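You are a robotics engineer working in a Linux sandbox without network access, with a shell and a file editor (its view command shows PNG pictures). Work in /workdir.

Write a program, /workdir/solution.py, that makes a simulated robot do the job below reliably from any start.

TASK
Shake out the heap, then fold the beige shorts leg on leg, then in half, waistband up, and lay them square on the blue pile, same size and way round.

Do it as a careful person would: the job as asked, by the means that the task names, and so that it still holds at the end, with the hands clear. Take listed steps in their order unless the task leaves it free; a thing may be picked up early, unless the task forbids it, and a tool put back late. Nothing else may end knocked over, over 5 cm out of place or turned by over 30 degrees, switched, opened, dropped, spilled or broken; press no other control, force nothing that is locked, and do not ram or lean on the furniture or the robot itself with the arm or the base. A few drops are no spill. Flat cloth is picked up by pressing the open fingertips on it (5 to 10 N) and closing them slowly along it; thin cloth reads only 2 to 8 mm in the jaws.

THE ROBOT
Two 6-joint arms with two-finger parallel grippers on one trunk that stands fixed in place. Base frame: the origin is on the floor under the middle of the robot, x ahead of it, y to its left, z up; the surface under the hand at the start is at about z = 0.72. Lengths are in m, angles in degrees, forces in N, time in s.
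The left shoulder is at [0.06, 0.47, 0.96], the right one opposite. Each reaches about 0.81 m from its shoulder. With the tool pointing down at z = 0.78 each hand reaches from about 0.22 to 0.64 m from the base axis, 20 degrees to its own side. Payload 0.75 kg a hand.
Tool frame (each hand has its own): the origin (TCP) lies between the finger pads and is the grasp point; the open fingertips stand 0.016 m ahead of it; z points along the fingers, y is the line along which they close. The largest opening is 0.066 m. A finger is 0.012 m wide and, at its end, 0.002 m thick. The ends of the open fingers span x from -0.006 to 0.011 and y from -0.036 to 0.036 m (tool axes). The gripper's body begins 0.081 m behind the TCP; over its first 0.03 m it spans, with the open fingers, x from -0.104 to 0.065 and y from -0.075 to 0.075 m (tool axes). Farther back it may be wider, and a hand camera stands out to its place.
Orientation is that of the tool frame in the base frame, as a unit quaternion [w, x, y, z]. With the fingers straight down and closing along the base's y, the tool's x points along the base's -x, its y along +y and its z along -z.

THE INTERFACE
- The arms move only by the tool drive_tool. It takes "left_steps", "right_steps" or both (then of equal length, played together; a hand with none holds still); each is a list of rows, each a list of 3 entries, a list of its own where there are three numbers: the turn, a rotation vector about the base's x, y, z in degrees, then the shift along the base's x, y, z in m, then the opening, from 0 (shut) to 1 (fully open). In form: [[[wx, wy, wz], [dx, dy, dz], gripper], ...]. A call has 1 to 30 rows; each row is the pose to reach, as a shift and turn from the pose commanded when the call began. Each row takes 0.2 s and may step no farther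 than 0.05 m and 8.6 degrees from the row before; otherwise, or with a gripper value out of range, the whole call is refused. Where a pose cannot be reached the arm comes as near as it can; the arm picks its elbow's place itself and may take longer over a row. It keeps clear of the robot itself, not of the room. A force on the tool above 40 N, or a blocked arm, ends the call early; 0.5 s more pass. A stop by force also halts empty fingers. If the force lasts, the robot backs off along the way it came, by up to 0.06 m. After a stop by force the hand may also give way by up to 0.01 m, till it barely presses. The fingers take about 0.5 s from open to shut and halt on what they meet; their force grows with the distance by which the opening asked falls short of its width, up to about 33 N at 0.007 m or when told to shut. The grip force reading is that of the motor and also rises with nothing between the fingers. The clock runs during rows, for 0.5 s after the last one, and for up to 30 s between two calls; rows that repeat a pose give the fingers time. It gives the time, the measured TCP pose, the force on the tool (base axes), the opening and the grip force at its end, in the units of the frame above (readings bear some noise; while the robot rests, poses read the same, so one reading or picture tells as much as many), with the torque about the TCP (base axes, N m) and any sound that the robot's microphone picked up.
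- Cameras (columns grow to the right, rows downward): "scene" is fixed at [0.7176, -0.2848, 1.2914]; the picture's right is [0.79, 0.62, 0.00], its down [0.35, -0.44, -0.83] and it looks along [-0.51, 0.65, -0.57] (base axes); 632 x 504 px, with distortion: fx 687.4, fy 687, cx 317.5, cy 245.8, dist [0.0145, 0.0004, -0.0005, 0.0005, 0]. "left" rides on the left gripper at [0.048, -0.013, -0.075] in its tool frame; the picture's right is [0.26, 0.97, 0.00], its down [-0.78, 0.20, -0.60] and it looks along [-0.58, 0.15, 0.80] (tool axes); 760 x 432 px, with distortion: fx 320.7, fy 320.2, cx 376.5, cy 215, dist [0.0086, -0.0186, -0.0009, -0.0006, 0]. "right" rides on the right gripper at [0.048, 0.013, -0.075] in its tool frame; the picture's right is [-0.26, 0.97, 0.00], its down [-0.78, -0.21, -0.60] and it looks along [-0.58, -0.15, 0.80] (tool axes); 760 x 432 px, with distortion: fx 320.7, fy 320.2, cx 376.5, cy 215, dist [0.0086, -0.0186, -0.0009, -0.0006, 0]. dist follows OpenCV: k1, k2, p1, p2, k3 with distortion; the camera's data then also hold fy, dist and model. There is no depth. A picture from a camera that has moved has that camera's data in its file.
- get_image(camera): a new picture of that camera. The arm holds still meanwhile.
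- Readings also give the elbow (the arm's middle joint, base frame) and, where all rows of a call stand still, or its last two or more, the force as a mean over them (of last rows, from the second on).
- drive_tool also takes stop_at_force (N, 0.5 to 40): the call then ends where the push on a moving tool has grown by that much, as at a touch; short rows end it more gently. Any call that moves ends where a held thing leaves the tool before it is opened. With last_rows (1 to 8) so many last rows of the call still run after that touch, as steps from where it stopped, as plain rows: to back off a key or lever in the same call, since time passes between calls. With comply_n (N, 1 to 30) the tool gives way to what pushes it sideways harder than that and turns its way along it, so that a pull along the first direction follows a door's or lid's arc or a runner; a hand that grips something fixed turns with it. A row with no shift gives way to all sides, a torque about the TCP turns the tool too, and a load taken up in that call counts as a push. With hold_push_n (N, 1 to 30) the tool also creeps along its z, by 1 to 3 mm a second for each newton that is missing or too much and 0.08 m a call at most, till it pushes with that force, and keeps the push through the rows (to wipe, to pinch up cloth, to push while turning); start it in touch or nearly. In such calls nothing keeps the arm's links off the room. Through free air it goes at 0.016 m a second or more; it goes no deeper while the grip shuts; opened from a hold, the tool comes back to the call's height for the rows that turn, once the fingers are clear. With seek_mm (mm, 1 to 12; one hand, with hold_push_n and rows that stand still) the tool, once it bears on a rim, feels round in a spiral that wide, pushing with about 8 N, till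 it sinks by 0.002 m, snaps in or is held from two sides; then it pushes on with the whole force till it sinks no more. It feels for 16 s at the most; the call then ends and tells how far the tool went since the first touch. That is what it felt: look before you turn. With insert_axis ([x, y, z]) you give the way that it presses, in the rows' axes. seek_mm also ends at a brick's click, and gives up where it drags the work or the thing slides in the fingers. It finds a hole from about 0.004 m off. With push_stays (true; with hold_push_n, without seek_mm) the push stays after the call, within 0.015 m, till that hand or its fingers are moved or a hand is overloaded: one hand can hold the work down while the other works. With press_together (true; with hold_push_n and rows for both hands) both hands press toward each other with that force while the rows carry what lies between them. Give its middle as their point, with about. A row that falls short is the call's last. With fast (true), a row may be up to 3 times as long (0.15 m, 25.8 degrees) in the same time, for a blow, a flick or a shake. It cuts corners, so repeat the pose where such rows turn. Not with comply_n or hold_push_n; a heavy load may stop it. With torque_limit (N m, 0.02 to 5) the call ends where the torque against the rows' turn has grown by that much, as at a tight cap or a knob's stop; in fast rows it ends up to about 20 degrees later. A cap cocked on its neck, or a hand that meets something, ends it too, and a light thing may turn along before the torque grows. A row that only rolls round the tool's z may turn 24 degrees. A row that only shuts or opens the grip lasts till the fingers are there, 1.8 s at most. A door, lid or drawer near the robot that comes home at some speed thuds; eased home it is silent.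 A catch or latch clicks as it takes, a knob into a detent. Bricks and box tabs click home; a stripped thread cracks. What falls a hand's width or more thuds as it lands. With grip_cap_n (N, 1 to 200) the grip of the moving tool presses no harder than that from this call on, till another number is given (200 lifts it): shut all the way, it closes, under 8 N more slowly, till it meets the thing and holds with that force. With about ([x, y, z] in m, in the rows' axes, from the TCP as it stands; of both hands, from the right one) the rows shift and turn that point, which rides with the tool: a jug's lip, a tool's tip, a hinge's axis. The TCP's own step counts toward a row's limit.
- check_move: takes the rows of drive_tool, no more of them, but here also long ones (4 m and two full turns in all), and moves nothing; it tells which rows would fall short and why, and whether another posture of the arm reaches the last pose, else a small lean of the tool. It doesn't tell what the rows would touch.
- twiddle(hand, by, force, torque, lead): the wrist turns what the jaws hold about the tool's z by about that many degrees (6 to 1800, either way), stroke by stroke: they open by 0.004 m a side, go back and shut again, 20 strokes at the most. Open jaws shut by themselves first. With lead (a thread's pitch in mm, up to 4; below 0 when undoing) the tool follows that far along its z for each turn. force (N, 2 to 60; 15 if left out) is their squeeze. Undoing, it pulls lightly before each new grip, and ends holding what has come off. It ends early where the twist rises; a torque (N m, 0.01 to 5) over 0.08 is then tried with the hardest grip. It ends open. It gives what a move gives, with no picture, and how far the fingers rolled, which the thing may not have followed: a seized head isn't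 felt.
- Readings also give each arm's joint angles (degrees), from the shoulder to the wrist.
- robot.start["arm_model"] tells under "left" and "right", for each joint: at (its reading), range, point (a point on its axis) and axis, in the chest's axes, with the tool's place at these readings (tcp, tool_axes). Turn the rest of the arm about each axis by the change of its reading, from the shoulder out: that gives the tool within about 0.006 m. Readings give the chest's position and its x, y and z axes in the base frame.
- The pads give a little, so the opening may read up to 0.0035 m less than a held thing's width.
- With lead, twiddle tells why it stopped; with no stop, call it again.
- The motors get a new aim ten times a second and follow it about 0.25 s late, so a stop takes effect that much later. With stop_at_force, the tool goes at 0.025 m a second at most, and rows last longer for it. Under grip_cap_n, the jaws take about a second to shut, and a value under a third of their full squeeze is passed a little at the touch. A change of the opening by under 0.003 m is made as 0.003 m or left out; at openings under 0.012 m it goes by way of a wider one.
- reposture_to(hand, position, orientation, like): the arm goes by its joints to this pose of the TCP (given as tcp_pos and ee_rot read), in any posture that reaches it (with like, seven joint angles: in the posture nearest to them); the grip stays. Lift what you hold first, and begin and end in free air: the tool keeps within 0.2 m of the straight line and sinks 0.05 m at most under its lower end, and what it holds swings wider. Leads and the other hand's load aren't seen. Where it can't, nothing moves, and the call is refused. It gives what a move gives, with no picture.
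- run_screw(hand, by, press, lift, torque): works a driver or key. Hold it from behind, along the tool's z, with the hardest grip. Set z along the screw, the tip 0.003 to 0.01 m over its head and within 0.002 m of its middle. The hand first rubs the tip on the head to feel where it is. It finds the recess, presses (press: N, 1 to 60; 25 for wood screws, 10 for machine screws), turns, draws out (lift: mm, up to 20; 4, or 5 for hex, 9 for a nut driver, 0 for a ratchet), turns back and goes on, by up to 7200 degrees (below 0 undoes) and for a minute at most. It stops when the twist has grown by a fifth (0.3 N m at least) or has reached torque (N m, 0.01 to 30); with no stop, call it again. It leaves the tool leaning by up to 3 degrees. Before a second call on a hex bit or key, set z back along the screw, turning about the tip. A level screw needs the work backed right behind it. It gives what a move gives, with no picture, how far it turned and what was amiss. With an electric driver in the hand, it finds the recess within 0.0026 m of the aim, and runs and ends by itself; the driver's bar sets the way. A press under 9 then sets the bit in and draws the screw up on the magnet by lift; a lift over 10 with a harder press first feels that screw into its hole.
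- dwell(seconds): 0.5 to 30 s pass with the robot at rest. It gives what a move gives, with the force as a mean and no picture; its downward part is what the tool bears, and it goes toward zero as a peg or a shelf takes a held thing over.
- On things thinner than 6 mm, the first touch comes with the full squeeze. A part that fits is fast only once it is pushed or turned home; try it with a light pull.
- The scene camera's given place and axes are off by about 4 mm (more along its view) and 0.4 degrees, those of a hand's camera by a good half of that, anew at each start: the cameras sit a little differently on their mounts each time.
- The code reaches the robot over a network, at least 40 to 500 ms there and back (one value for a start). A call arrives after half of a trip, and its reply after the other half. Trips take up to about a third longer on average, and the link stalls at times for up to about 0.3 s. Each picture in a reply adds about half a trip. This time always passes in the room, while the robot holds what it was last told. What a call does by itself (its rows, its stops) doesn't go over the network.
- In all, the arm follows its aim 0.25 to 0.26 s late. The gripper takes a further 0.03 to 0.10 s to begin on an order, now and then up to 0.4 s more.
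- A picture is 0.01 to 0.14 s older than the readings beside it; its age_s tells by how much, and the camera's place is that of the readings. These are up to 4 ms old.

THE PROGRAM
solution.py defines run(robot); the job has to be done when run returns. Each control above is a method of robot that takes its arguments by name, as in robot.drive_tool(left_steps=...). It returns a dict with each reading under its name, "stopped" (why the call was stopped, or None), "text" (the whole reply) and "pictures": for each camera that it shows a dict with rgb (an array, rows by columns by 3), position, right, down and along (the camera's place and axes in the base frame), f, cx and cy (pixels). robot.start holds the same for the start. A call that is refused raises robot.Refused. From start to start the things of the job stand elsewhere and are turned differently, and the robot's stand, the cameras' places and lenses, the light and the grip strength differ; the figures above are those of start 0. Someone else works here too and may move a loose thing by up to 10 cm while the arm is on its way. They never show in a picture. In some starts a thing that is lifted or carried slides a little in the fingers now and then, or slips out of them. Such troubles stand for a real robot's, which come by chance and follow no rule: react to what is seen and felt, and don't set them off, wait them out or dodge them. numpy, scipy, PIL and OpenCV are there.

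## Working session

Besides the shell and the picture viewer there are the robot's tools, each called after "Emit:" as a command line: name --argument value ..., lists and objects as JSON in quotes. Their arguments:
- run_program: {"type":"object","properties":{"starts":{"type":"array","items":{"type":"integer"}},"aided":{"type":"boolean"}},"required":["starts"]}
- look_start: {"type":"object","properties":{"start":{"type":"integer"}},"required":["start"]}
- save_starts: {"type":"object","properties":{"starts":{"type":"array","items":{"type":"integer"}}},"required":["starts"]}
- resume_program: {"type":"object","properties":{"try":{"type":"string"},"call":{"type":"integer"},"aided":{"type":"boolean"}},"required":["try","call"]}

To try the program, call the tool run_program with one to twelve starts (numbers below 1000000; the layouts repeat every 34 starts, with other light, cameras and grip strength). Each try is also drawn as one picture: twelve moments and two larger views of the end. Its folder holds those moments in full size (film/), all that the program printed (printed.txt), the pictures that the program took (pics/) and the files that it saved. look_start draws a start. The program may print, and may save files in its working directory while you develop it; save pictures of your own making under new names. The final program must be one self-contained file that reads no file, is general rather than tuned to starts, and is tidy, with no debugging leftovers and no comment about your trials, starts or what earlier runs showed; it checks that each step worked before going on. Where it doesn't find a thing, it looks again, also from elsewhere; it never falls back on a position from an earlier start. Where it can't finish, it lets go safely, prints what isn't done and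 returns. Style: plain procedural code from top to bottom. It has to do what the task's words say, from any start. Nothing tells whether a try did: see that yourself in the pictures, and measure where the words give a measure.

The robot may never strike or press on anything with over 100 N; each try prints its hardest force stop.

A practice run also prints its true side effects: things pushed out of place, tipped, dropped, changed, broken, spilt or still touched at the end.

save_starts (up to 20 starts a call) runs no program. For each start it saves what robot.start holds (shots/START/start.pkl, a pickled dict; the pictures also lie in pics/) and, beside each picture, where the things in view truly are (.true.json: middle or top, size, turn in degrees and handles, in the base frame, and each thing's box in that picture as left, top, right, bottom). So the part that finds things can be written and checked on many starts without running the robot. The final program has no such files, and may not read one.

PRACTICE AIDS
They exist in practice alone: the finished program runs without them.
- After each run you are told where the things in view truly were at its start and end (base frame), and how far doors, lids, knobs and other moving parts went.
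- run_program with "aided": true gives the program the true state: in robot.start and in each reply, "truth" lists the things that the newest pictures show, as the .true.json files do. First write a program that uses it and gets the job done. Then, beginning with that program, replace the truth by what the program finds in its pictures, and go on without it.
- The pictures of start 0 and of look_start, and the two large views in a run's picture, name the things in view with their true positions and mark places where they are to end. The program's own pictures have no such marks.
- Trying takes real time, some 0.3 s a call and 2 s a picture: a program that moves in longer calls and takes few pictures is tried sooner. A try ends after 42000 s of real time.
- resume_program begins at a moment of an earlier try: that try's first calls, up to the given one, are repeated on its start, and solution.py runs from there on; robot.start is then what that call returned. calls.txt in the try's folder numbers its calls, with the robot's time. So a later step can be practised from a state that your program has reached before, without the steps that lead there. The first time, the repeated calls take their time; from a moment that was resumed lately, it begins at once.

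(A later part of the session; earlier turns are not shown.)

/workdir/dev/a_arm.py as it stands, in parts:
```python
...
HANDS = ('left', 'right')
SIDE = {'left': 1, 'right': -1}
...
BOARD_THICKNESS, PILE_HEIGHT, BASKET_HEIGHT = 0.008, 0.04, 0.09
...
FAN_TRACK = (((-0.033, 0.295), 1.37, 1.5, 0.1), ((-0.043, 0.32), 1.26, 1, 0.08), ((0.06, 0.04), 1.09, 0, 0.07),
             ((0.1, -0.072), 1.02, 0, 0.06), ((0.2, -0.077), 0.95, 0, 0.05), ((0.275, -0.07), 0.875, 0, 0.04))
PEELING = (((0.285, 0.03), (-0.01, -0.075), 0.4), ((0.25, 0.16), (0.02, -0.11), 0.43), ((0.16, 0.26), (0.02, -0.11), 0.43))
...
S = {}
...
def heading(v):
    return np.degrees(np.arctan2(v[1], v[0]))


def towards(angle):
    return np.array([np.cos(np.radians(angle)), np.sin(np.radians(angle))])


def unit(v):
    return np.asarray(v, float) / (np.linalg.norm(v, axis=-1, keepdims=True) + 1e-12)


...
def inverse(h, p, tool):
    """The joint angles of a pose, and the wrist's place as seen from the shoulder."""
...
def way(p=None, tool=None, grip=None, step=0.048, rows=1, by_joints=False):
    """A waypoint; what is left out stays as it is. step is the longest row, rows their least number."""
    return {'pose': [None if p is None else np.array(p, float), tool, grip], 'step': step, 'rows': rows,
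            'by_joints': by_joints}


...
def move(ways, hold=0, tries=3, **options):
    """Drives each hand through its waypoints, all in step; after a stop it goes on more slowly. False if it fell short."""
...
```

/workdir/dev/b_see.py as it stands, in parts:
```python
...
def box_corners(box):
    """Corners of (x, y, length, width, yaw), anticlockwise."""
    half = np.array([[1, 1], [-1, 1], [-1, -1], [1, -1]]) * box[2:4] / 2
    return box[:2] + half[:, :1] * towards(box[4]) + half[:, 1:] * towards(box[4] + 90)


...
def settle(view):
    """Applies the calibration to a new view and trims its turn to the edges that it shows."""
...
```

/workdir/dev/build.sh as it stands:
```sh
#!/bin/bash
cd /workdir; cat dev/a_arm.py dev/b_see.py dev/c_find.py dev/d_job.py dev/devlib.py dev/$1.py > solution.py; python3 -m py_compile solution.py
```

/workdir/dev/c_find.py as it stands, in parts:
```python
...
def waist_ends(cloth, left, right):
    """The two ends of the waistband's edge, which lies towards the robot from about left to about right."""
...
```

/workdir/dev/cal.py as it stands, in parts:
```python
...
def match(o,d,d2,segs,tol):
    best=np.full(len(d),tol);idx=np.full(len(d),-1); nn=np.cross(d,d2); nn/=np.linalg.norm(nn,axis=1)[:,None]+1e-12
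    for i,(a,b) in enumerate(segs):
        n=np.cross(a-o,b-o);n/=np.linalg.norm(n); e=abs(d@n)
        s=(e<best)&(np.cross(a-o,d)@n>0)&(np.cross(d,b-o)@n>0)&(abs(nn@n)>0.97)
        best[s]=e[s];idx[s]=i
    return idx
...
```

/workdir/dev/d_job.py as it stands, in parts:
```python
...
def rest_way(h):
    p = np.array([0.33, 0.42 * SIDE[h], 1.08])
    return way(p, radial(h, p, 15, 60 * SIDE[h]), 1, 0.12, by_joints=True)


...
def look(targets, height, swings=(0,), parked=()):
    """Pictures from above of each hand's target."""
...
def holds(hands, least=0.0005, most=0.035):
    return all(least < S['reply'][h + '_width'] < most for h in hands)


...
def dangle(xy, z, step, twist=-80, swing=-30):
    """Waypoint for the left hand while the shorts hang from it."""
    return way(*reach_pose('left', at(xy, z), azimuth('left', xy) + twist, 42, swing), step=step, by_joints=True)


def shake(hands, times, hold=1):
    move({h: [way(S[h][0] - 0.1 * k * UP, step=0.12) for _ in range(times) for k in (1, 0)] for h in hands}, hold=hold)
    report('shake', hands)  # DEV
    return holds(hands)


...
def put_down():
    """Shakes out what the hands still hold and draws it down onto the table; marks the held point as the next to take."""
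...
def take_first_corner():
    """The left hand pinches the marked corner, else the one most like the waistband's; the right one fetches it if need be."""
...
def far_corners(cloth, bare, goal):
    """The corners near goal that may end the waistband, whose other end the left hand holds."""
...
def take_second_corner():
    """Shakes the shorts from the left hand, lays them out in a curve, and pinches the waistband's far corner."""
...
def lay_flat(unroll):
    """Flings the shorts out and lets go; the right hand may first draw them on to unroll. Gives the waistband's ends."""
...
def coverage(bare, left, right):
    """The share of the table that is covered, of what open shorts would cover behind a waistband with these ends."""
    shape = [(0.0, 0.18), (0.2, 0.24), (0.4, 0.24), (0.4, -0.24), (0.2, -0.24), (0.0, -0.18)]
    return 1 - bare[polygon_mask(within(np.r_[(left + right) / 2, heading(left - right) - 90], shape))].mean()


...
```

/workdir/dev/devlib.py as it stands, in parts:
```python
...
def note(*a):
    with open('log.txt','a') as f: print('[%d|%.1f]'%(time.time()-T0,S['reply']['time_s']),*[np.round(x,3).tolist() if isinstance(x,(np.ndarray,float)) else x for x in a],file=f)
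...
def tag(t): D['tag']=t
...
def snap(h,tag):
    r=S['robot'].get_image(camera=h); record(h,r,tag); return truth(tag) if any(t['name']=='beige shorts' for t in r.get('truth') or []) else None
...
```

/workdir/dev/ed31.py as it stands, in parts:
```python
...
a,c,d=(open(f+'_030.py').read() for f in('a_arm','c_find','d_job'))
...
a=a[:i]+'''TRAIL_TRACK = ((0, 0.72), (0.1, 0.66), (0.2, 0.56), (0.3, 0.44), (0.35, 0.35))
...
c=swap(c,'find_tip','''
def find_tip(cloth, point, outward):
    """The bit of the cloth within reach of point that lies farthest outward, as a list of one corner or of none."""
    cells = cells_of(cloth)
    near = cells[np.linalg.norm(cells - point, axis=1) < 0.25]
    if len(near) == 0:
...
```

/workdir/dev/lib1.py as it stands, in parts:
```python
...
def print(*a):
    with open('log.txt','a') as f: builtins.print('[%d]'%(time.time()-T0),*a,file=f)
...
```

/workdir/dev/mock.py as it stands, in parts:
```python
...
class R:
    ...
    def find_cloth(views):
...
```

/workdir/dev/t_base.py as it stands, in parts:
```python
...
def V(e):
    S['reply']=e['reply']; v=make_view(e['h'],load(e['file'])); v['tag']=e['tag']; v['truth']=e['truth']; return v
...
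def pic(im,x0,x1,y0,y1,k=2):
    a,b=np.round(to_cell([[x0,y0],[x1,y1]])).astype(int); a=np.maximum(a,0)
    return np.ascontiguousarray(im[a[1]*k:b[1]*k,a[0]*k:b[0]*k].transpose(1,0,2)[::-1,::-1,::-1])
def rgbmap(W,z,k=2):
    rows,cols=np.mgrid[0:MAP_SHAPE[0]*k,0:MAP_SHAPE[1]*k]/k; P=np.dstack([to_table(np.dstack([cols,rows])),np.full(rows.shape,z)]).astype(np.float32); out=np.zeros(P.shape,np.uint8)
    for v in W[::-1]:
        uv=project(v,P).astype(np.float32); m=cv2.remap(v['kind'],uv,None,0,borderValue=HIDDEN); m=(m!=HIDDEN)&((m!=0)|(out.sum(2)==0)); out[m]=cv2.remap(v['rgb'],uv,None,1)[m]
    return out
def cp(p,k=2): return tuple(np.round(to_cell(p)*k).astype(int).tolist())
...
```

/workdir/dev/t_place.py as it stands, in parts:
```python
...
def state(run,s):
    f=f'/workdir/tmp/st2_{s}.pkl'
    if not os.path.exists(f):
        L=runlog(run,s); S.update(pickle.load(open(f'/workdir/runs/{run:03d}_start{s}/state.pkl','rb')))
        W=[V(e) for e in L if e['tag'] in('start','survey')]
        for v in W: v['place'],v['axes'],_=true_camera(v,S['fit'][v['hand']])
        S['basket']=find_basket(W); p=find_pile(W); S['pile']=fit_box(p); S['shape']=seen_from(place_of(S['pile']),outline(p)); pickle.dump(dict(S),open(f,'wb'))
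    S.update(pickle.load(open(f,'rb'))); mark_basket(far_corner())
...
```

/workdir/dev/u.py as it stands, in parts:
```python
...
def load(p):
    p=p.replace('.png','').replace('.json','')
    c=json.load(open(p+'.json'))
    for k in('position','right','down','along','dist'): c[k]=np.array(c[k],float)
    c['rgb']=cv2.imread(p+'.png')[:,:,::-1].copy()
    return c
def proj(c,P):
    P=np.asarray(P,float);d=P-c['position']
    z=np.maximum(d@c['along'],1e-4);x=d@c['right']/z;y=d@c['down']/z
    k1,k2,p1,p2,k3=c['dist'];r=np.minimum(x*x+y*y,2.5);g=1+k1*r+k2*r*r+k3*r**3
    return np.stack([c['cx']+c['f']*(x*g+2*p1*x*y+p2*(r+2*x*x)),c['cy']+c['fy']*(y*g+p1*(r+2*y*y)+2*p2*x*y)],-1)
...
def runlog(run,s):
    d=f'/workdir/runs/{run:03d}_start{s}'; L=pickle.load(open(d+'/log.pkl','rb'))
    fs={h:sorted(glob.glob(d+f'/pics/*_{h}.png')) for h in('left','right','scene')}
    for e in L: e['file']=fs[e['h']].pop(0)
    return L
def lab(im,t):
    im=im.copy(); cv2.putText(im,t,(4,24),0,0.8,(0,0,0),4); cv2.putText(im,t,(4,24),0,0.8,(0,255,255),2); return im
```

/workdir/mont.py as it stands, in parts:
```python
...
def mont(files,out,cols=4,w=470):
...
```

```bash
cd /workdir/dev; cat > t_h31.py <<'E'
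import re,glob,sys,pickle,numpy as np
N=['H0','H1','W2','W3']; R=[]
for d in sorted(glob.glob('/workdir/runs/031_start*')):
    P=pickle.load(open(d+'/log.pkl','rb'))
    for j,e in enumerate(P[:-1]):
        if e['tag']=='hang' and P[j+1]['tag']=='trail':
            f=P[j+1]; h='left' if f['h']=='right' else 'right'; p=np.array(e['reply'][h+'_tcp_pos']); c=np.array(e['truth']['beige shorts']['own_corners']); dd=np.linalg.norm(c-p,axis=1)
            k=c[:,2].argmin(); c2=np.array(f['truth']['beige shorts']['own_corners']); p2=np.array(f['reply'][h+'_tcp_pos'])
            R.append((N[dd.argmin()][0] if dd.min()<.06 else '?',h[0],round(dd.min()*100),p.round(2).tolist(),N[k][0],round((p[2]-c[k,2])*100),c[k,:2].round(2).tolist(),'->',c2[k].round(2).tolist(),'hand',p2.round(2).tolist(),'z',np.sort(((p[2]-c[:,2])*100).round().astype(int))[::-1].tolist(),d[-3:],round(e['t'])))
for r in sorted(R)[::2]: print(*r)
E
python3 t_h31.py
```

```text
? l 7 [0.36, 0.07, 1.46] H 62 [0.35, 0.09] -> [0.54, 0.13, 0.72] hand [0.62, 0.15, 1.08] z [62, 36, 34, 1] 274 585
? l 7 [0.37, 0.07, 1.46] H 62 [0.44, 0.08] -> [0.65, 0.22, 0.72] hand [0.62, 0.15, 1.08] z [62, 56, 31, 1] 274 461
? l 8 [0.37, 0.07, 1.45] H 61 [0.43, 0.1] -> [0.63, 0.16, 0.72] hand [0.62, 0.16, 1.07] z [61, 54, 31, 7] 304 562
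? l 8 [0.37, 0.08, 1.45] H 58 [0.44, 0.2] -> [0.61, 0.21, 0.72] hand [0.62, 0.16, 1.07] z [58, 38, 31, 4] 272 387
? l 9 [0.37, 0.07, 1.46] H 61 [0.46, 0.01] -> [0.6, 0.05, 0.72] hand [0.63, 0.15, 1.07] z [61, 40, 34, 7] 272 337
? l 10 [0.37, 0.07, 1.44] H 58 [0.44, -0.0] -> [0.63, 0.1, 0.72] hand [0.62, 0.15, 1.07] z [58, 56, 40, 9] 299 311
? l 10 [0.37, 0.07, 1.45] H 64 [0.44, 0.01] -> [0.57, -0.02, 0.72] hand [0.63, 0.15, 1.07] z [64, 60, 39, 6] 299 136
? l 11 [0.37, 0.07, 1.46] W 35 [0.44, 0.1] -> [0.54, 0.22, 0.73] hand [0.62, 0.15, 1.08] z [35, 20, 20, 7] 302 336
? l 11 [0.38, 0.08, 1.45] W 55 [0.35, 0.05] -> [0.58, 0.1, 0.72] hand [0.62, 0.16, 1.07] z [55, 55, 41, 10] 304 411
? l 12 [0.37, 0.07, 1.45] H 53 [0.32, 0.04] -> [0.53, 0.06, 0.72] hand [0.62, 0.15, 1.07] z [53, 51, 32, 11] 289 434
? l 12 [0.38, 0.07, 1.45] W 57 [0.42, 0.01] -> [0.6, 0.01, 0.72] hand [0.63, 0.15, 1.07] z [57, 50, 42, 11] 272 465
? l 13 [0.37, 0.07, 1.45] H 60 [0.42, -0.03] -> [0.62, 0.05, 0.72] hand [0.62, 0.15, 1.07] z [60, 53, 26, 12] 277 197
? l 14 [0.37, 0.07, 1.44] H 57 [0.28, 0.08] -> [0.48, 0.12, 0.73] hand [0.62, 0.15, 1.07] z [57, 51, 20, 12] 304 182
? l 15 [0.36, 0.07, 1.47] H 62 [0.47, 0.07] -> [0.65, 0.21, 0.72] hand [0.62, 0.15, 1.09] z [62, 54, 26, 14] 274 192
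? l 16 [0.36, 0.08, 1.45] H 59 [0.48, 0.06] -> [0.61, 0.18, 0.72] hand [0.62, 0.15, 1.07] z [59, 54, 27, 12] 289 600
? l 17 [0.37, 0.07, 1.45] H 50 [0.46, 0.06] -> [0.63, 0.13, 0.72] hand [0.61, 0.18, 1.07] z [50, 47, 31, 15] 293 126
? l 18 [0.37, 0.07, 1.45] H 55 [0.45, 0.07] -> [0.56, 0.06, 0.72] hand [0.62, 0.15, 1.08] z [55, 44, 20, 13] 304 133
? l 19 [0.37, 0.07, 1.45] W 53 [0.38, 0.07] -> [0.5, 0.05, 0.72] hand [0.62, 0.15, 1.07] z [53, 52, 45, 18] 302 540
? l 21 [0.37, 0.06, 1.45] H 61 [0.4, 0.03] -> [0.59, 0.06, 0.72] hand [0.62, 0.15, 1.07] z [61, 50, 20, 18] 303 394
? l 23 [0.37, 0.07, 1.44] H 45 [0.34, 0.02] -> [0.55, 0.09, 0.72] hand [0.62, 0.15, 1.06] z [45, 43, 40, 22] 302 427
? l 29 [0.38, 0.07, 1.46] H 34 [0.45, -0.01] -> [0.72, 0.14, 0.72] hand [0.63, 0.15, 1.07] z [34, 34, 32, 27] 289 307
? r 6 [0.37, -0.07, 1.45] H 52 [0.33, -0.05] -> [0.5, -0.05, 0.72] hand [0.61, -0.17, 1.07] z [52, 45, 19, 5] 298 258
? r 8 [0.37, -0.07, 1.45] H 67 [0.4, -0.0] -> [0.44, 0.04, 0.72] hand [0.61, -0.17, 1.08] z [67, 62, 38, 2] 290 179
? r 8 [0.37, -0.06, 1.45] H 63 [0.35, 0.03] -> [0.35, -0.05, 0.72] hand [0.61, -0.17, 1.07] z [63, 57, 33, 6] 293 286
? r 9 [0.37, -0.07, 1.45] H 60 [0.34, -0.1] -> [0.54, -0.15, 0.72] hand [0.61, -0.17, 1.07] z [60, 54, 30, 9] 298 160
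? r 10 [0.37, -0.07, 1.45] H 60 [0.43, -0.02] -> [0.57, -0.04, 0.72] hand [0.61, -0.18, 1.07] z [60, 54, 31, 10] 302 372
? r 10 [0.37, -0.07, 1.45] H 63 [0.36, -0.01] -> [0.52, -0.07, 0.72] hand [0.61, -0.17, 1.08] z [63, 57, 32, 5] 302 277
? r 10 [0.37, -0.06, 1.46] H 60 [0.38, -0.04] -> [0.58, -0.11, 0.72] hand [0.61, -0.16, 1.08] z [60, 54, 32, 10] 272 236
? r 11 [0.37, -0.06, 1.45] H 60 [0.36, -0.1] -> [0.52, -0.14, 0.72] hand [0.61, -0.17, 1.07] z [60, 57, 42, 10] 304 211
? r 12 [0.37, -0.07, 1.45] H 63 [0.49, -0.08] -> [0.53, -0.13, 0.72] hand [0.61, -0.18, 1.08] z [63, 58, 33, 10] 274 336
? r 14 [0.37, -0.08, 1.45] H 52 [0.31, -0.08] -> [0.45, -0.05, 0.72] hand [0.6, -0.18, 1.08] z [52, 52, 42, 14] 303 182
? r 15 [0.37, -0.08, 1.45] H 54 [0.47, -0.02] -> [0.63, -0.04, 0.72] hand [0.61, -0.18, 1.07] z [54, 48, 23, 14] 290 366
? r 15 [0.37, -0.07, 1.45] H 60 [0.37, -0.09] -> [0.59, -0.13, 0.72] hand [0.61, -0.17, 1.08] z [60, 59, 46, 14] 277 361
? r 15 [0.37, -0.07, 1.46] H 54 [0.31, -0.04] -> [0.45, -0.03, 0.72] hand [0.61, -0.17, 1.07] z [54, 42, 24, 14] 304 86
? r 17 [0.37, -0.07, 1.45] H 54 [0.33, -0.04] -> [0.52, -0.04, 0.72] hand [0.61, -0.17, 1.08] z [54, 53, 44, 16] 277 452
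? r 18 [0.37, -0.07, 1.45] H 49 [0.44, -0.1] -> [0.58, -0.08, 0.72] hand [0.61, -0.17, 1.07] z [49, 44, 30, 16] 293 78
? r 20 [0.37, -0.07, 1.45] H 48 [0.34, -0.05] -> [0.47, -0.15, 0.72] hand [0.61, -0.17, 1.07] z [48, 47, 42, 17] 277 78
? r 20 [0.37, -0.07, 1.46] W 52 [0.43, -0.07] -> [0.55, 0.01, 0.72] hand [0.62, -0.18, 1.08] z [52, 51, 44, 19] 299 392
? r 23 [0.38, -0.06, 1.45] H 51 [0.4, -0.15] -> [0.48, -0.18, 0.72] hand [0.61, -0.18, 1.07] z [51, 50, 46, 22] 299 452
H l 0 [0.37, 0.08, 1.45] H 69 [0.4, 0.08] -> [0.37, -0.01, 0.73] hand [0.62, 0.15, 1.07] z [69, 65, 46, 0] 290 415
H l 1 [0.37, 0.08, 1.45] H 70 [0.47, 0.17] -> [0.44, 0.12, 0.72] hand [0.62, 0.16, 1.07] z [70, 67, 45, 0] 290 288
H l 2 [0.37, 0.06, 1.45] H 66 [0.4, 0.07] -> [0.41, 0.06, 0.72] hand [0.62, 0.15, 1.08] z [66, 65, 45, 0] 272 523
H l 2 [0.37, 0.07, 1.46] H 68 [0.38, 0.08] -> [0.43, 0.06, 0.72] hand [0.62, 0.14, 1.08] z [68, 67, 46, 0] 303 470
H l 2 [0.37, 0.07, 1.46] H 69 [0.31, 0.07] -> [0.32, 0.12, 0.72] hand [0.61, 0.18, 1.08] z [69, 66, 44, 1] 293 474
H l 2 [0.37, 0.08, 1.44] W 44 [0.27, 0.03] -> [0.55, 0.02, 0.74] hand [0.62, 0.16, 1.07] z [44, 43, 0, 0] 290 574
H l 3 [0.37, 0.07, 1.45] H 67 [0.42, 0.11] -> [0.59, 0.11, 0.72] hand [0.62, 0.15, 1.07] z [67, 62, 42, 1] 298 455
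H l 3 [0.37, 0.07, 1.45] H 68 [0.37, 0.11] -> [0.42, 0.1, 0.73] hand [0.61, 0.18, 1.08] z [68, 65, 43, 2] 293 334
H l 3 [0.38, 0.07, 1.45] H 66 [0.36, 0.0] -> [0.37, 0.13, 0.74] hand [0.62, 0.18, 1.07] z [66, 62, 43, 1] 293 258
H l 4 [0.37, 0.07, 1.47] H 67 [0.37, 0.15] -> [0.32, 0.12, 0.73] hand [0.62, 0.14, 1.09] z [67, 66, 46, 2] 274 96
H r 1 [0.36, -0.07, 1.45] H 68 [0.35, -0.08] -> [0.4, -0.03, 0.72] hand [0.6, -0.18, 1.07] z [68, 65, 44, 0] 303 133
H r 2 [0.36, -0.06, 1.44] H 65 [0.43, 0.04] -> [0.45, -0.08, 0.72] hand [0.61, -0.16, 1.07] z [65, 61, 42, 0] 278 520
H r 2 [0.37, -0.06, 1.45] H 67 [0.46, -0.06] -> [0.51, 0.05, 0.72] hand [0.61, -0.17, 1.08] z [67, 64, 44, 0] 304 365
H r 3 [0.37, -0.06, 1.45] H 64 [0.41, -0.08] -> [0.51, -0.0, 0.73] hand [0.61, -0.17, 1.08] z [64, 60, 44, 2] 277 578
H r 5 [0.37, -0.07, 1.45] H 65 [0.37, 0.08] -> [0.39, 0.05, 0.72] hand [0.61, -0.17, 1.07] z [65, 60, 37, 1] 289 461
W l 1 [0.37, 0.07, 1.44] H 64 [0.47, 0.04] -> [0.63, 0.13, 0.72] hand [0.62, 0.15, 1.07] z [64, 45, 32, 0] 277 425
W l 1 [0.37, 0.07, 1.46] H 63 [0.3, 0.11] -> [0.43, 0.16, 0.72] hand [0.62, 0.15, 1.07] z [63, 43, 31, 0] 277 289
W l 2 [0.36, 0.07, 1.46] H 64 [0.32, 0.11] -> [0.39, 0.11, 0.72] hand [0.62, 0.15, 1.07] z [64, 43, 32, 0] 303 101
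W l 2 [0.37, 0.06, 1.45] H 65 [0.34, 0.07] -> [0.4, 0.08, 0.72] hand [0.62, 0.15, 1.07] z [65, 44, 33, 0] 289 47
W l 2 [0.37, 0.07, 1.45] H 64 [0.37, 0.17] -> [0.56, 0.12, 0.72] hand [0.62, 0.15, 1.07] z [64, 45, 31, 0] 303 51
W l 2 [0.37, 0.07, 1.46] H 67 [0.37, 0.12] -> [0.48, 0.13, 0.72] hand [0.62, 0.15, 1.08] z [67, 47, 35, 1] 299 362
W l 2 [0.37, 0.08, 1.45] H 65 [0.32, 0.12] -> [0.49, 0.21, 0.72] hand [0.62, 0.15, 1.07] z [65, 45, 31, 0] 298 131
W l 3 [0.36, 0.07, 1.46] H 66 [0.34, 0.02] -> [0.43, 0.03, 0.72] hand [0.62, 0.15, 1.08] z [66, 47, 33, 1] 274 48
W l 3 [0.37, 0.07, 1.45] H 65 [0.48, 0.08] -> [0.52, 0.12, 0.72] hand [0.61, 0.18, 1.07] z [65, 45, 31, 1] 278 48
W l 3 [0.37, 0.07, 1.46] H 64 [0.29, 0.09] -> [0.5, 0.05, 0.72] hand [0.62, 0.15, 1.07] z [64, 43, 33, 0] 272 48
W l 3 [0.38, 0.07, 1.44] H 62 [0.5, 0.08] -> [0.59, 0.11, 0.72] hand [0.61, 0.17, 1.07] z [62, 44, 31, 0] 278 306
W l 4 [0.37, 0.07, 1.44] H 65 [0.43, 0.13] -> [0.54, 0.12, 0.72] hand [0.62, 0.16, 1.07] z [65, 45, 31, 1] 290 49
W l 4 [0.37, 0.08, 1.44] H 64 [0.41, 0.17] -> [0.6, 0.12, 0.72] hand [0.62, 0.15, 1.07] z [64, 46, 31, 2] 304 53
W l 5 [0.37, 0.07, 1.45] H 65 [0.46, 0.13] -> [0.6, 0.06, 0.72] hand [0.62, 0.15, 1.07] z [65, 46, 32, 2] 299 51
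W l 6 [0.37, 0.07, 1.47] H 61 [0.43, 0.09] -> [0.64, 0.12, 0.72] hand [0.63, 0.14, 1.08] z [61, 36, 36, 4] 274 365
W r 1 [0.36, -0.07, 1.46] H 66 [0.31, -0.0] -> [0.41, -0.02, 0.72] hand [0.61, -0.17, 1.08] z [66, 46, 31, 0] 290 317
W r 2 [0.38, -0.07, 1.45] H 65 [0.4, -0.03] -> [0.49, -0.03, 0.72] hand [0.61, -0.18, 1.07] z [65, 46, 31, 1] 289 143
W r 3 [0.37, -0.07, 1.47] H 65 [0.43, 0.04] -> [0.49, 0.03, 0.72] hand [0.61, -0.17, 1.09] z [65, 45, 34, 0] 302 186
W r 6 [0.37, -0.07, 1.44] H 61 [0.28, -0.07] -> [0.5, -0.07, 0.72] hand [0.61, -0.18, 1.07] z [61, 50, 27, 4] 299 100
```

```bash
cd /workdir/dev; cat > e28.py <<'E'
DEV_END=470
def variant(v):
    return {'FROM_RIGHT':v%3==0}
class DevStop(Exception): pass
_record=record
def record(*a):
    _record(*a)
    LOG[-1]['exp']=D.get('exp')
    if S['reply']['time_s']>DEV_END and not globals().get('MOCK'): raise DevStop
def fan_trial(tw,block):
    goal = np.array([max(0.33, S['near'] + 0.14), min(0.05, box_corners(S['fit']['board'])[:, 1].min() - 0.24)])
    shear = np.array([[1, max(0.05 - goal[1], 0) / 0.55], [0, 1]])
    over_pile = PILE_HEIGHT * (goal[1] < 0.05)
    here, twist = S['left'][0], -inverse('left', *S['left'][:2])[0][5]
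    S['tip'], S['middle'] = None, goal + [0.1, 0.08]
    D['exp']=(block,tw); note('TRIAL',block,tw)
    move({'left': [dangle(here[:2], here[2] + 0.1, 0.05, twist, 0), dangle(goal + [0.055, 0.05], 1.41 + over_pile, 0.08, tw)],
          'right': [way(), rest_way('right')]})
    if not shake(['left'], 2):
        return False
    snap('scene','hang')
    move({'left': [dangle(goal + offset @ shear, z + share * over_pile, step, tw) for offset, z, share, step in FAN_TRACK]})
    for offset, aim, height in PEELING[:2]:
        move({'left': [dangle(goal + offset @ shear, 0.875, 0.04, tw)]})
        if not holds(['left']):
            return False
        tag('fan%d' % (100 * offset[1]))
        cloth, bare = find_cloth(look({'right': goal + aim}, height))
        if cloth is not None: note('FOUND',len(far_corners(cloth, bare, goal)))
    return True
def fold_and_stack():
    note('PASS',0)
    if not (take_first_corner() and take_second_corner()): note('FIRST FAILED'); put_down()
    else:
        ends=lay_flat(True)
        tag('flat'); cloth, bare = find_cloth(look({h: S['middle'] + [0.01, 0.16 * SIDE[h]] for h in HANDS}, 0.58))
        left,right=waist_ends(cloth,*ends); across, down = unit(left - right), towards(heading(left - right) - 90)
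        note('flat',left,right,float(np.linalg.norm(left-right)),float(coverage(bare,left,right)))
        S['tip']=(right,unit(-across-down)) if FROM_RIGHT else (left,unit(across-down))
    rng=np.random.default_rng(D['v'])
    for block in range(2):
        note('PASS',block+1)
        if take_first_corner():
            for tw in rng.permutation([-150,-80,-10,60,130]):
                if not fan_trial(int(tw),block): break
        put_down()
_run=run
def run(robot):
    try: _run(robot)
    except DevStop: print('dev stop')
E
./build.sh e28; cd /workdir; sed -n 60,90p dev/mock.py; python3 dev/mock.py 181 185 153 2>&1 | tail -40 | cut -c1-220
```

```text
    tv=g['top_view']; g['top_view']=lambda v,z,l='kind':np.where(g['box_mask'](S['pile']),3,1) if g['D']['tag']=='pile' else tv(v,z,l)
    g['settle']=lambda v:v; g['find_shape']=lambda v,gs,p,k,lifted=0:gs; g['MOCK']=1; g['misfit']=lambda *a:0.01; g['waist_ends']=lambda c,a,b:[(a+b)/2+k*.19*g['unit'](a-b) for k in(1,-1)]; g['find_inseam']=lambda v,p,d:p; lh=g.get('lay_by_hems'); g['lay_by_hems']=lambda:g.update(ENDS=lh()) or g['ENDS']; lf=g['lay_flat']; g['lay_flat']=lambda u:g.update(ENDS=lf(u)) or g['ENDS']
os.makedirs('/workdir/tmp/m'+sys.argv[1],exist_ok=True); os.chdir('/workdir/tmp/m'+sys.argv[1])
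for n in map(int,sys.argv[1:]):
    if os.path.exists('log.txt'): os.remove('log.txt')
    np.random.seed(n); g={};exec(compile(open('/workdir/solution.py').read(),'/workdir/solution.py','exec'),g); r=R(n); fake(g); g['run'](r); print(n,'time',round(r.r['time_s']),g['D']['tag']); os.system('grep -E "[0-9]] (place|NO LOOK|no tool|RESULT|FORCED)" log.txt | uniq -f1 | cut -c1-150')
181 t 112.9 fan16 unreach left [0.38 0.11 1.31] [ -30.06   -3.85   78.42  -66.32   53.96 -176.65]
181 t 243.4 fan16 unreach left [0.38 0.11 1.31] [ -30.06   -3.85   78.42  -66.32   53.96 -176.65]
181 time 354 basket
185 t 173.1 fan16 unreach left [0.38 0.11 1.31] [ -30.11   -3.96   78.54  -66.35   53.98 -176.62]
185 t 194.1 fan16 unreach left [0.58 0.22 0.93] [-19.99  27.15  84.73 -29.81  39.22 174.56]
185 t 225.6 hover unreach left [0.38 0.11 1.31] [ -30.11   -3.96   78.54  -66.35   53.98 -176.62]
185 time 356 basket
153 time 356 basket
```

```bash
cd /workdir/dev; sed -i 's/\[-150,-80,-10,60,130\]/[-145,-80,-15,50,115]/' e28.py; ./build.sh e28; cd /workdir; python3 dev/mock.py 181 185 2>&1 | tail | cut -c1-220
```

```text
181 t 112.9 fan16 unreach left [0.38 0.11 1.31] [-30.06  -3.85  78.42 -66.32  53.96 178.35]
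181 t 244.5 fan16 unreach left [0.38 0.11 1.31] [-30.06  -3.85  78.42 -66.32  53.96 178.35]
181 time 356 basket
185 t 172.9 fan16 unreach left [0.38 0.11 1.31] [-30.11  -3.96  78.54 -66.35  53.98 178.38]
185 t 195.2 fan16 unreach left [0.57 0.22 0.93] [-19.52  26.56  86.82 -34.16  36.83 173.65]
185 t 226.7 hover unreach left [0.38 0.11 1.31] [-30.11  -3.96  78.54 -66.35  53.98 178.38]
185 time 359 basket
```

Emit:
run_program --starts '[307,309,314,318,324,325,329,331,333,334,336,337]' --aided true

```text
start 307: the program ran to its end; ended at 469 s after 223 calls; force stops 0; side effects: none; picture: runs/032_start307/film.png
truly, at the start (base frame, m): beige shorts middle [0.411, 0.089, 0.753], its own corners (two of the hem, then the upper outer ends) [[0.457, 0.079, 0.721], [0.448, 0.209, 0.721], [0.343, 0.207, 0.726], [0.318, 0.059, 0.722]], the middle of its top edge [0.391, 0.165, 0.721], 18% lying open; work basket middle [0.597, -0.237, 0.765], turned -16.0 degrees; folded blue shorts middle [0.401, 0.532, 0.752], turned -90.0 degrees; folded blue shorts middle [0.407, 0.538, 0.736], turned -93.0 degrees; pile board middle [0.405, 0.537, 0.724], turned -92.0 degrees
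truly, at the end (base frame, m): beige shorts middle [0.49, 0.041, 0.739], its own corners (two of the hem, then the upper outer ends) [[0.46, 0.039, 0.721], [0.536, 0.027, 0.738], [0.308, -0.074, 0.728], [0.608, 0.016, 0.75]], the middle of its top edge [0.428, 0.014, 0.777], 28% lying open; folded blue shorts middle [0.401, 0.532, 0.752], turned -90.0 degrees; folded blue shorts middle [0.407, 0.538, 0.736], turned -93.0 degrees; pile board middle [0.405, 0.537, 0.724], turned -92.0 degrees; work basket middle [0.594, -0.241, 0.765], turned -17.0 degrees

start 309: the program ran to its end; ended at 422 s after 228 calls; force stops 0; side effects: none; picture: runs/032_start309/film.png
truly, at the start (base frame, m): beige shorts middle [0.449, -0.019, 0.753], its own corners (two of the hem, then the upper outer ends) [[0.403, -0.009, 0.721], [0.412, -0.139, 0.721], [0.517, -0.137, 0.726], [0.542, 0.011, 0.722]], the middle of its top edge [0.469, -0.095, 0.721], 18% lying open; folded blue shorts middle [0.458, 0.425, 0.752], turned -75.0 degrees; pile board middle [0.46, 0.431, 0.724], turned -76.0 degrees; folded blue shorts middle [0.461, 0.432, 0.736], turned -77.0 degrees; work basket middle [0.638, -0.421, 0.765], turned -3.0 degrees
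truly, at the end (base frame, m): beige shorts middle [0.521, -0.014, 0.749], its own corners (two of the hem, then the upper outer ends) [[0.541, 0.106, 0.722], [0.561, 0.043, 0.738], [0.422, 0.055, 0.755], [0.637, -0.01, 0.789]], the middle of its top edge [0.462, 0.046, 0.779], 23% lying open; folded blue shorts middle [0.458, 0.425, 0.752], turned -75.0 degrees; folded blue shorts middle [0.461, 0.432, 0.736], turned -77.0 degrees; pile board middle [0.46, 0.431, 0.724], turned -76.0 degrees

start 314: the program ran to its end; ended at 283 s after 143 calls; force stops 0; side effects: none; picture: runs/032_start314/film.png
truly, at the start (base frame, m): beige shorts middle [0.449, 0.081, 0.753], its own corners (two of the hem, then the upper outer ends) [[0.403, 0.091, 0.721], [0.412, -0.039, 0.721], [0.517, -0.037, 0.726], [0.542, 0.111, 0.722]], the middle of its top edge [0.469, 0.005, 0.721], 18% lying open; work basket middle [0.58, -0.293, 0.765], turned 5.0 degrees
truly, at the end (base frame, m): beige shorts middle [0.389, 0.08, 0.749], its own corners (two of the hem, then the upper outer ends) [[0.389, 0.148, 0.721], [0.394, 0.006, 0.721], [0.428, 0.19, 0.721], [0.515, 0.144, 0.728]], the middle of its top edge [0.363, 0.18, 0.753], 19% lying open; folded blue shorts middle [0.391, 0.533, 0.752], turned -85.0 degrees; pile board middle [0.394, 0.539, 0.724], turned -87.0 degrees; work basket middle [0.582, -0.298, 0.765], turned 6.0 degrees

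start 318: the program ran to its end; ended at 473 s after 216 calls; force stops 0; side effects: none; picture: runs/032_start318/film.png
truly, at the start (base frame, m): beige shorts middle [0.449, 0.031, 0.753], its own corners (two of the hem, then the upper outer ends) [[0.403, 0.041, 0.721], [0.412, -0.089, 0.721], [0.517, -0.087, 0.726], [0.542, 0.061, 0.722]], the middle of its top edge [0.469, -0.045, 0.721], 18% lying open; folded blue shorts middle [0.403, 0.416, 0.752], turned -100.0 degrees; folded blue shorts middle [0.41, 0.422, 0.736], turned -103.0 degrees; pile board middle [0.408, 0.421, 0.724], turned -101.0 degrees
truly, at the end (base frame, m): beige shorts middle [0.51, 0.016, 0.745], its own corners (two of the hem, then the upper outer ends) [[0.478, -0.047, 0.721], [0.318, 0.024, 0.729], [0.673, -0.019, 0.748], [0.359, -0.05, 0.721]], the middle of its top edge [0.499, -0.037, 0.761], 26% lying open; folded blue shorts middle [0.403, 0.416, 0.752], turned -100.0 degrees; folded blue shorts middle [0.41, 0.421, 0.736], turned -103.0 degrees; pile board middle [0.408, 0.421, 0.724], turned -101.0 degrees

start 324: the program ran to its end; ended at 390 s after 207 calls; force stops 0; side effects: none; picture: runs/032_start324/film.png
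truly, at the start (base frame, m): beige shorts middle [0.461, 0.039, 0.753], its own corners (two of the hem, then the upper outer ends) [[0.507, 0.029, 0.721], [0.498, 0.159, 0.721], [0.393, 0.157, 0.726], [0.368, 0.009, 0.722]], the middle of its top edge [0.441, 0.115, 0.721], 18% lying open; folded blue shorts middle [0.462, 0.507, 0.752], turned -84.0 degrees
truly, at the end (base frame, m): beige shorts middle [0.526, 0.018, 0.745], its own corners (two of the hem, then the upper outer ends) [[0.525, 0.185, 0.729], [0.502, 0.053, 0.721], [0.506, -0.083, 0.765], [0.468, -0.056, 0.726]], the middle of its top edge [0.324, -0.053, 0.734], 28% lying open; folded blue shorts middle [0.462, 0.507, 0.752], turned -84.0 degrees; folded blue shorts middle [0.467, 0.514, 0.736], turned -86.0 degrees; pile board middle [0.465, 0.513, 0.724], turned -85.0 degrees; work basket middle [0.595, -0.281, 0.765], turned 27.0 degrees

start 325: the program ran to its end; ended at 434 s after 210 calls; force stops 0; side effects: none; picture: runs/032_start325/film.png
truly, at the start (base frame, m): beige shorts middle [0.449, 0.131, 0.753], its own corners (two of the hem, then the upper outer ends) [[0.403, 0.141, 0.721], [0.412, 0.011, 0.721], [0.517, 0.013, 0.726], [0.542, 0.161, 0.722]], the middle of its top edge [0.469, 0.055, 0.721], 18% lying open; work basket middle [0.641, -0.252, 0.765], turned 10.0 degrees
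truly, at the end (base frame, m): beige shorts middle [0.547, 0.033, 0.746], its own corners (two of the hem, then the upper outer ends) [[0.423, 0.026, 0.721], [0.383, -0.091, 0.722], [0.564, -0.079, 0.73], [0.619, 0.105, 0.727]], the middle of its top edge [0.496, 0.099, 0.75], 25% lying open

start 329: the program ran to its end; ended at 410 s after 222 calls; force stops 1, the hardest at 40 N; side effects: none; picture: runs/032_start329/film.png
truly, at the start (base frame, m): beige shorts middle [0.461, 0.089, 0.753], its own corners (two of the hem, then the upper outer ends) [[0.507, 0.079, 0.721], [0.498, 0.209, 0.721], [0.393, 0.207, 0.726], [0.368, 0.059, 0.722]], the middle of its top edge [0.441, 0.165, 0.721], 18% lying open; folded blue shorts middle [0.461, 0.523, 0.752], turned -77.0 degrees; folded blue shorts middle [0.465, 0.53, 0.736], turned -79.0 degrees; pile board middle [0.464, 0.529, 0.724], turned -78.0 degrees
truly, at the end (base frame, m): beige shorts middle [0.455, 0.169, 0.74], its own corners (two of the hem, then the upper outer ends) [[0.314, 0.451, 0.734], [0.492, 0.226, 0.729], [0.636, 0.191, 0.729], [0.406, -0.005, 0.732]], the middle of its top edge [0.561, 0.101, 0.755], 37% lying open

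start 331: the program ran to its end; ended at 331 s after 167 calls; force stops 0; side effects: none; picture: runs/032_start331/film.png
truly, at the start (base frame, m): beige shorts middle [0.461, 0.089, 0.753], its own corners (two of the hem, then the upper outer ends) [[0.507, 0.079, 0.721], [0.498, 0.209, 0.721], [0.393, 0.207, 0.726], [0.368, 0.059, 0.722]], the middle of its top edge [0.441, 0.165, 0.721], 18% lying open; work basket middle [0.655, -0.227, 0.765], turned 23.0 degrees
truly, at the end (base frame, m): beige shorts middle [0.421, 0.2, 0.74], its own corners (two of the hem, then the upper outer ends) [[0.275, 0.292, 0.727], [0.621, -0.068, 0.721], [0.342, 0.174, 0.732], [0.333, 0.357, 0.721]], the middle of its top edge [0.279, 0.272, 0.73], 35% lying open; folded blue shorts middle [0.391, 0.566, 0.752], turned -82.0 degrees; folded blue shorts middle [0.396, 0.573, 0.736], turned -85.0 degrees; pile board middle [0.394, 0.572, 0.724], turned -83.0 degrees

start 333: the program ran to its end; ended at 474 s after 209 calls; force stops 0; side effects: shorts is still touched; picture: runs/032_start333/film.png
truly, at the start (base frame, m): beige shorts middle [0.411, 0.039, 0.753], its own corners (two of the hem, then the upper outer ends) [[0.457, 0.029, 0.721], [0.448, 0.159, 0.721], [0.343, 0.157, 0.726], [0.318, 0.009, 0.722]], the middle of its top edge [0.391, 0.115, 0.721], 18% lying open; work basket middle [0.56, -0.316, 0.765], turned 7.0 degrees
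truly, at the end (base frame, m): beige shorts middle [0.496, 0.11, 0.763], its own corners (two of the hem, then the upper outer ends) [[0.493, 0.292, 0.723], [0.468, 0.194, 0.723], [0.594, 0.136, 0.814], [0.509, 0.015, 0.734]], the middle of its top edge [0.52, -0.027, 0.759], 22% lying open; folded blue shorts middle [0.385, 0.529, 0.752], turned -91.0 degrees; pile board middle [0.389, 0.535, 0.724], turned -92.0 degrees; folded blue shorts middle [0.391, 0.535, 0.736], turned -93.0 degrees
dev stop

start 334: the program ran to its end; ended at 474 s after 242 calls; force stops 0; side effects: none; picture: runs/032_start334/film.png
truly, at the start (base frame, m): beige shorts middle [0.449, 0.081, 0.753], its own corners (two of the hem, then the upper outer ends) [[0.403, 0.091, 0.721], [0.412, -0.038, 0.721], [0.517, -0.037, 0.726], [0.542, 0.111, 0.722]], the middle of its top edge [0.469, 0.005, 0.721], 18% lying open; folded blue shorts middle [0.43, 0.509, 0.752], turned -79.0 degrees; pile board middle [0.433, 0.515, 0.724], turned -80.0 degrees; folded blue shorts middle [0.434, 0.516, 0.736], turned -82.0 degrees; work basket middle [0.613, -0.261, 0.765], turned 26.0 degrees
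truly, at the end (base frame, m): beige shorts middle [0.493, -0.008, 0.746], its own corners (two of the hem, then the upper outer ends) [[0.485, 0.044, 0.735], [0.345, 0.029, 0.721], [0.539, -0.098, 0.721], [0.471, 0.012, 0.743]], the middle of its top edge [0.547, -0.096, 0.735], 22% lying open; folded blue shorts middle [0.43, 0.508, 0.752], turned -79.0 degrees; folded blue shorts middle [0.434, 0.516, 0.736], turned -82.0 degrees; pile board middle [0.433, 0.515, 0.724], turned -80.0 degrees; work basket middle [0.61, -0.261, 0.765], turned 26.0 degrees
dev stop

start 336: the program ran to its end; ended at 442 s after 226 calls; force stops 1, the hardest at 54 N; side effects: none; picture: runs/032_start336/film.png
truly, at the start (base frame, m): beige shorts middle [0.449, 0.081, 0.753], its own corners (two of the hem, then the upper outer ends) [[0.403, 0.091, 0.721], [0.412, -0.039, 0.721], [0.517, -0.037, 0.726], [0.542, 0.111, 0.722]], the middle of its top edge [0.469, 0.005, 0.721], 18% lying open; folded blue shorts middle [0.386, 0.464, 0.752], turned -100.0 degrees; folded blue shorts middle [0.393, 0.469, 0.736], turned -103.0 degrees; pile board middle [0.391, 0.469, 0.724], turned -101.0 degrees
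truly, at the end (base frame, m): beige shorts middle [0.46, 0.025, 0.748], its own corners (two of the hem, then the upper outer ends) [[0.601, 0.099, 0.739], [0.376, -0.005, 0.765], [0.528, 0.017, 0.742], [0.276, -0.052, 0.733]], the middle of its top edge [0.408, -0.019, 0.721], 24% lying open; folded blue shorts middle [0.387, 0.464, 0.752], turned -100.0 degrees; folded blue shorts middle [0.393, 0.469, 0.736], turned -103.0 degrees; pile board middle [0.391, 0.469, 0.724], turned -101.0 degrees

start 337: the program ran to its end; ended at 382 s after 201 calls; force stops 0; side effects: none; picture: runs/032_start337/film.png
truly, at the start (base frame, m): beige shorts middle [0.461, 0.039, 0.753], its own corners (two of the hem, then the upper outer ends) [[0.507, 0.029, 0.721], [0.498, 0.159, 0.721], [0.393, 0.157, 0.726], [0.368, 0.009, 0.722]], the middle of its top edge [0.441, 0.115, 0.721], 18% lying open; work basket middle [0.601, -0.261, 0.765], turned -21.0 degrees
truly, at the end (base frame, m): beige shorts middle [0.527, -0.013, 0.75], its own corners (two of the hem, then the upper outer ends) [[0.435, -0.003, 0.723], [0.459, -0.068, 0.732], [0.43, 0.071, 0.721], [0.559, 0.071, 0.755]], the middle of its top edge [0.382, 0.053, 0.727], 21% lying open; folded blue shorts middle [0.427, 0.54, 0.752], turned -106.0 degrees; folded blue shorts middle [0.434, 0.544, 0.736], turned -108.0 degrees; pile board middle [0.433, 0.544, 0.724], turned -107.0 degrees
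```

```bash
cd /workdir/dev; cat > t_tw.py <<'E'
import re,glob,sys,pickle,numpy as np
for d in sorted(glob.glob('/workdir/runs/%s_start*'%sys.argv[1])):
    L=open(d+'/log.txt').read().split('\n'); P=pickle.load(open(d+'/log.pkl','rb'))
    ev=[(float(m[1]),m[2],m[3]) for m in (re.match(r'\[\d+\|([\d.]+)\] +(\w+) ?(.*)',l) for l in L) if m]
    out=[]; cur=None
    for t,k,r in ev:
        if k=='flat' and not r.startswith('['+'['): out.append('flat '+' '.join(r.split()[-2:]))
        if k=='FIRST': out.append('FIRSTFAIL')
        if k=='PASS' and r!='0': out.append('\n    B'+r+'@%d'%t); first=True
        if k=='TRIAL':
            e=[e for e in P if e['tag']=='hang' and t<e['t']<t+14]
            if e and first:
                e=e[0]; c=np.array(e['truth']['beige shorts']['own_corners']); out.append('d%s w%.1f'%((np.linalg.norm(c-e['reply']['left_tcp_pos'],axis=1)*100).round().astype(int).tolist(),e['reply']['left_width']*1000)); first=False
            out.append(r.split()[1]+':'); wrong=False
        if k=='VISION' and out and out[-1][-1:] in ':.+X' : wrong=True
        if k=='FOUND': out[-1]+='X' if wrong else '+' if int(r) else '.'; wrong=False
    print(d[-3:],' '.join(out))
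E
python3 t_tw.py 032
```

```text
307 flat 0.36 0.964 
    B1@97 d[63, 44, 2, 30] w3.2 -145:++ 115:.+ -80:.. -15:.. 50:X. 
    B2@242 d[55, 33, 7, 30] w5.5 -145:.. 50:XX -80:.. 115:XX -15:..
309 flat 0.373 0.95 
    B1@131 d[46, 65, 34, 2] w3.4 -15:.. 115:.. -80:.. 50:.. -145:XX 
    B2@262 d[50, 34, 14, 33] w2.4 -145:++ 50:++ -15:++ -80:++ 115:..
314 flat 0.378 0.96 
    B1@93 d[43, 63, 32, 2] w3.2 -145:++ 50:.. -80:++ -15:++ 115:.. 
    B2@234 115:
318 flat 0.37 0.964 
    B1@108 d[46, 64, 33, 2] w3.0 -80:.. 50:.X -15:.X 115:.. -145:.X 
    B2@263 d[39, 59, 32, 5] w3.0 -15:XX -145:XX 115:.. -80:XX 50:..
324 flat 0.368 0.971 
    B1@94 d[64, 48, 3, 33] w2.9 50:X. -80:X+ 115:.. -15:.+ -145:.. 
    B2@230 d[46, 45, 19, 16] w3.6 -145:XX 115:.. -80:X. 50:XX -15:X.
325 flat 0.372 0.904 
    B1@97 d[46, 65, 34, 1] w3.2 -80:.. 115:.. -145:.. 50:.. -15:.. 
    B2@241 d[57, 11, 36, 54] w3.5 115:.X -15:.. -145:.. 50:.. -80:XX
329 flat 0.373 0.95 
    B1@96 d[64, 46, 3, 31] w2.5 -145:++ -15:XX 50:XX -80:XX 115:XX 
    B2@231 d[65, 47, 3, 34] w2.9 -80:.. 115:.. 50:.. -15:.X -145:++
331 flat 0.367 0.951 
    B1@92 d[49, 66, 36, 2] w2.7 -15:.. -145:.. 115:.. -80:.. 50:.. 
    B2@227 d[56, 6, 44, 65] w2.1 115:.. -145:
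333 flat 0.369 0.964 
    B1@121 d[63, 46, 3, 31] w2.4 115:.. 50:.. -80:.. -15:.. -145:.. 
    B2@283 d[55, 46, 11, 27] w3.1 -80:XX -15:XX 115:.. -145:X
334 flat 0.36 0.895 
    B1@132 d[65, 47, 3, 32] w3.9 50:.+ -15:.+ -145:++ 115:.. -80:++ 
    B2@272 d[16, 59, 49, 23] w4.2 -145:XX -15:.. 50:+. -80:++ 115:.X
336 flat 0.342 0.914 
    B1@91 d[45, 65, 34, 2] w3.7 -80:.. 50:.X -15:.. -145:.. 115:.. 
    B2@228 d[37, 5, 28, 5] w6.0 50:.X -145:.X 115:XX -80:.+ -15:.X
337 flat 0.37 0.95 
    B1@92 d[46, 64, 34, 2] w2.9 50:.. -80:.. -15:.. 115:.. -145:.. 
    B2@223 d[45, 48, 13, 16] w2.5 -145:.. 115:.X 50:.X -80:.X -15:..
```

```bash
cd /workdir/dev; cat > t_tw2.py <<'E'
from t_base import *
ims=[]; run=int(sys.argv[1]); tg=sys.argv[3]
for s in map(int,sys.argv[2].split(',')):
    d='/workdir/runs/%03d_start%d'%(run,s); L=runlog(run,s); st=pickle.load(open(d+'/state.pkl','rb')); S.update(st)
    for tw in (-145,-80,-15,50,115):
        F=[e for e in L if e['tag']==tg and e.get('exp')==(0,tw)][:1]
        for e in F:
            if tg=='hang':
                v=load(e['file']); im=v['rgb'][:,:,::-1].copy(); t=e['truth']['beige shorts']
                for p,col in zip(t['own_corners']+[t['neck']],[(255,0,0),(255,0,0),(0,0,255),(0,0,255),(255,0,255)]): cv2.circle(im,tuple(np.round(proj(v,p)).astype(int).tolist()),7,col,2)
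                ims.append(lab(im,'%d %d %.0f'%(s,tw,e['t']))); continue
            W=[settle(V(e))]; im=rgbmap(W,.728); t=e['truth']['beige shorts']
            for p,col in zip(t['own_corners']+[t['neck']],[(0,0,255),(0,0,255),(255,0,0),(255,0,0),(255,0,255)]): cv2.circle(im,cp(p),7,col,2)
            ims.append(lab(pic(im,.15,.65,-.2,.4),'%d %d %.0f'%(s,tw,e['t'])))
        if not F: ims.append(ims[-1]*0)
mont(ims,'/workdir/tmp/a.png',5,int(sys.argv[4]))
E
python3 t_tw2.py 32 309,318,325,331,333,337 fan16 330
```

```text
(no output)
```

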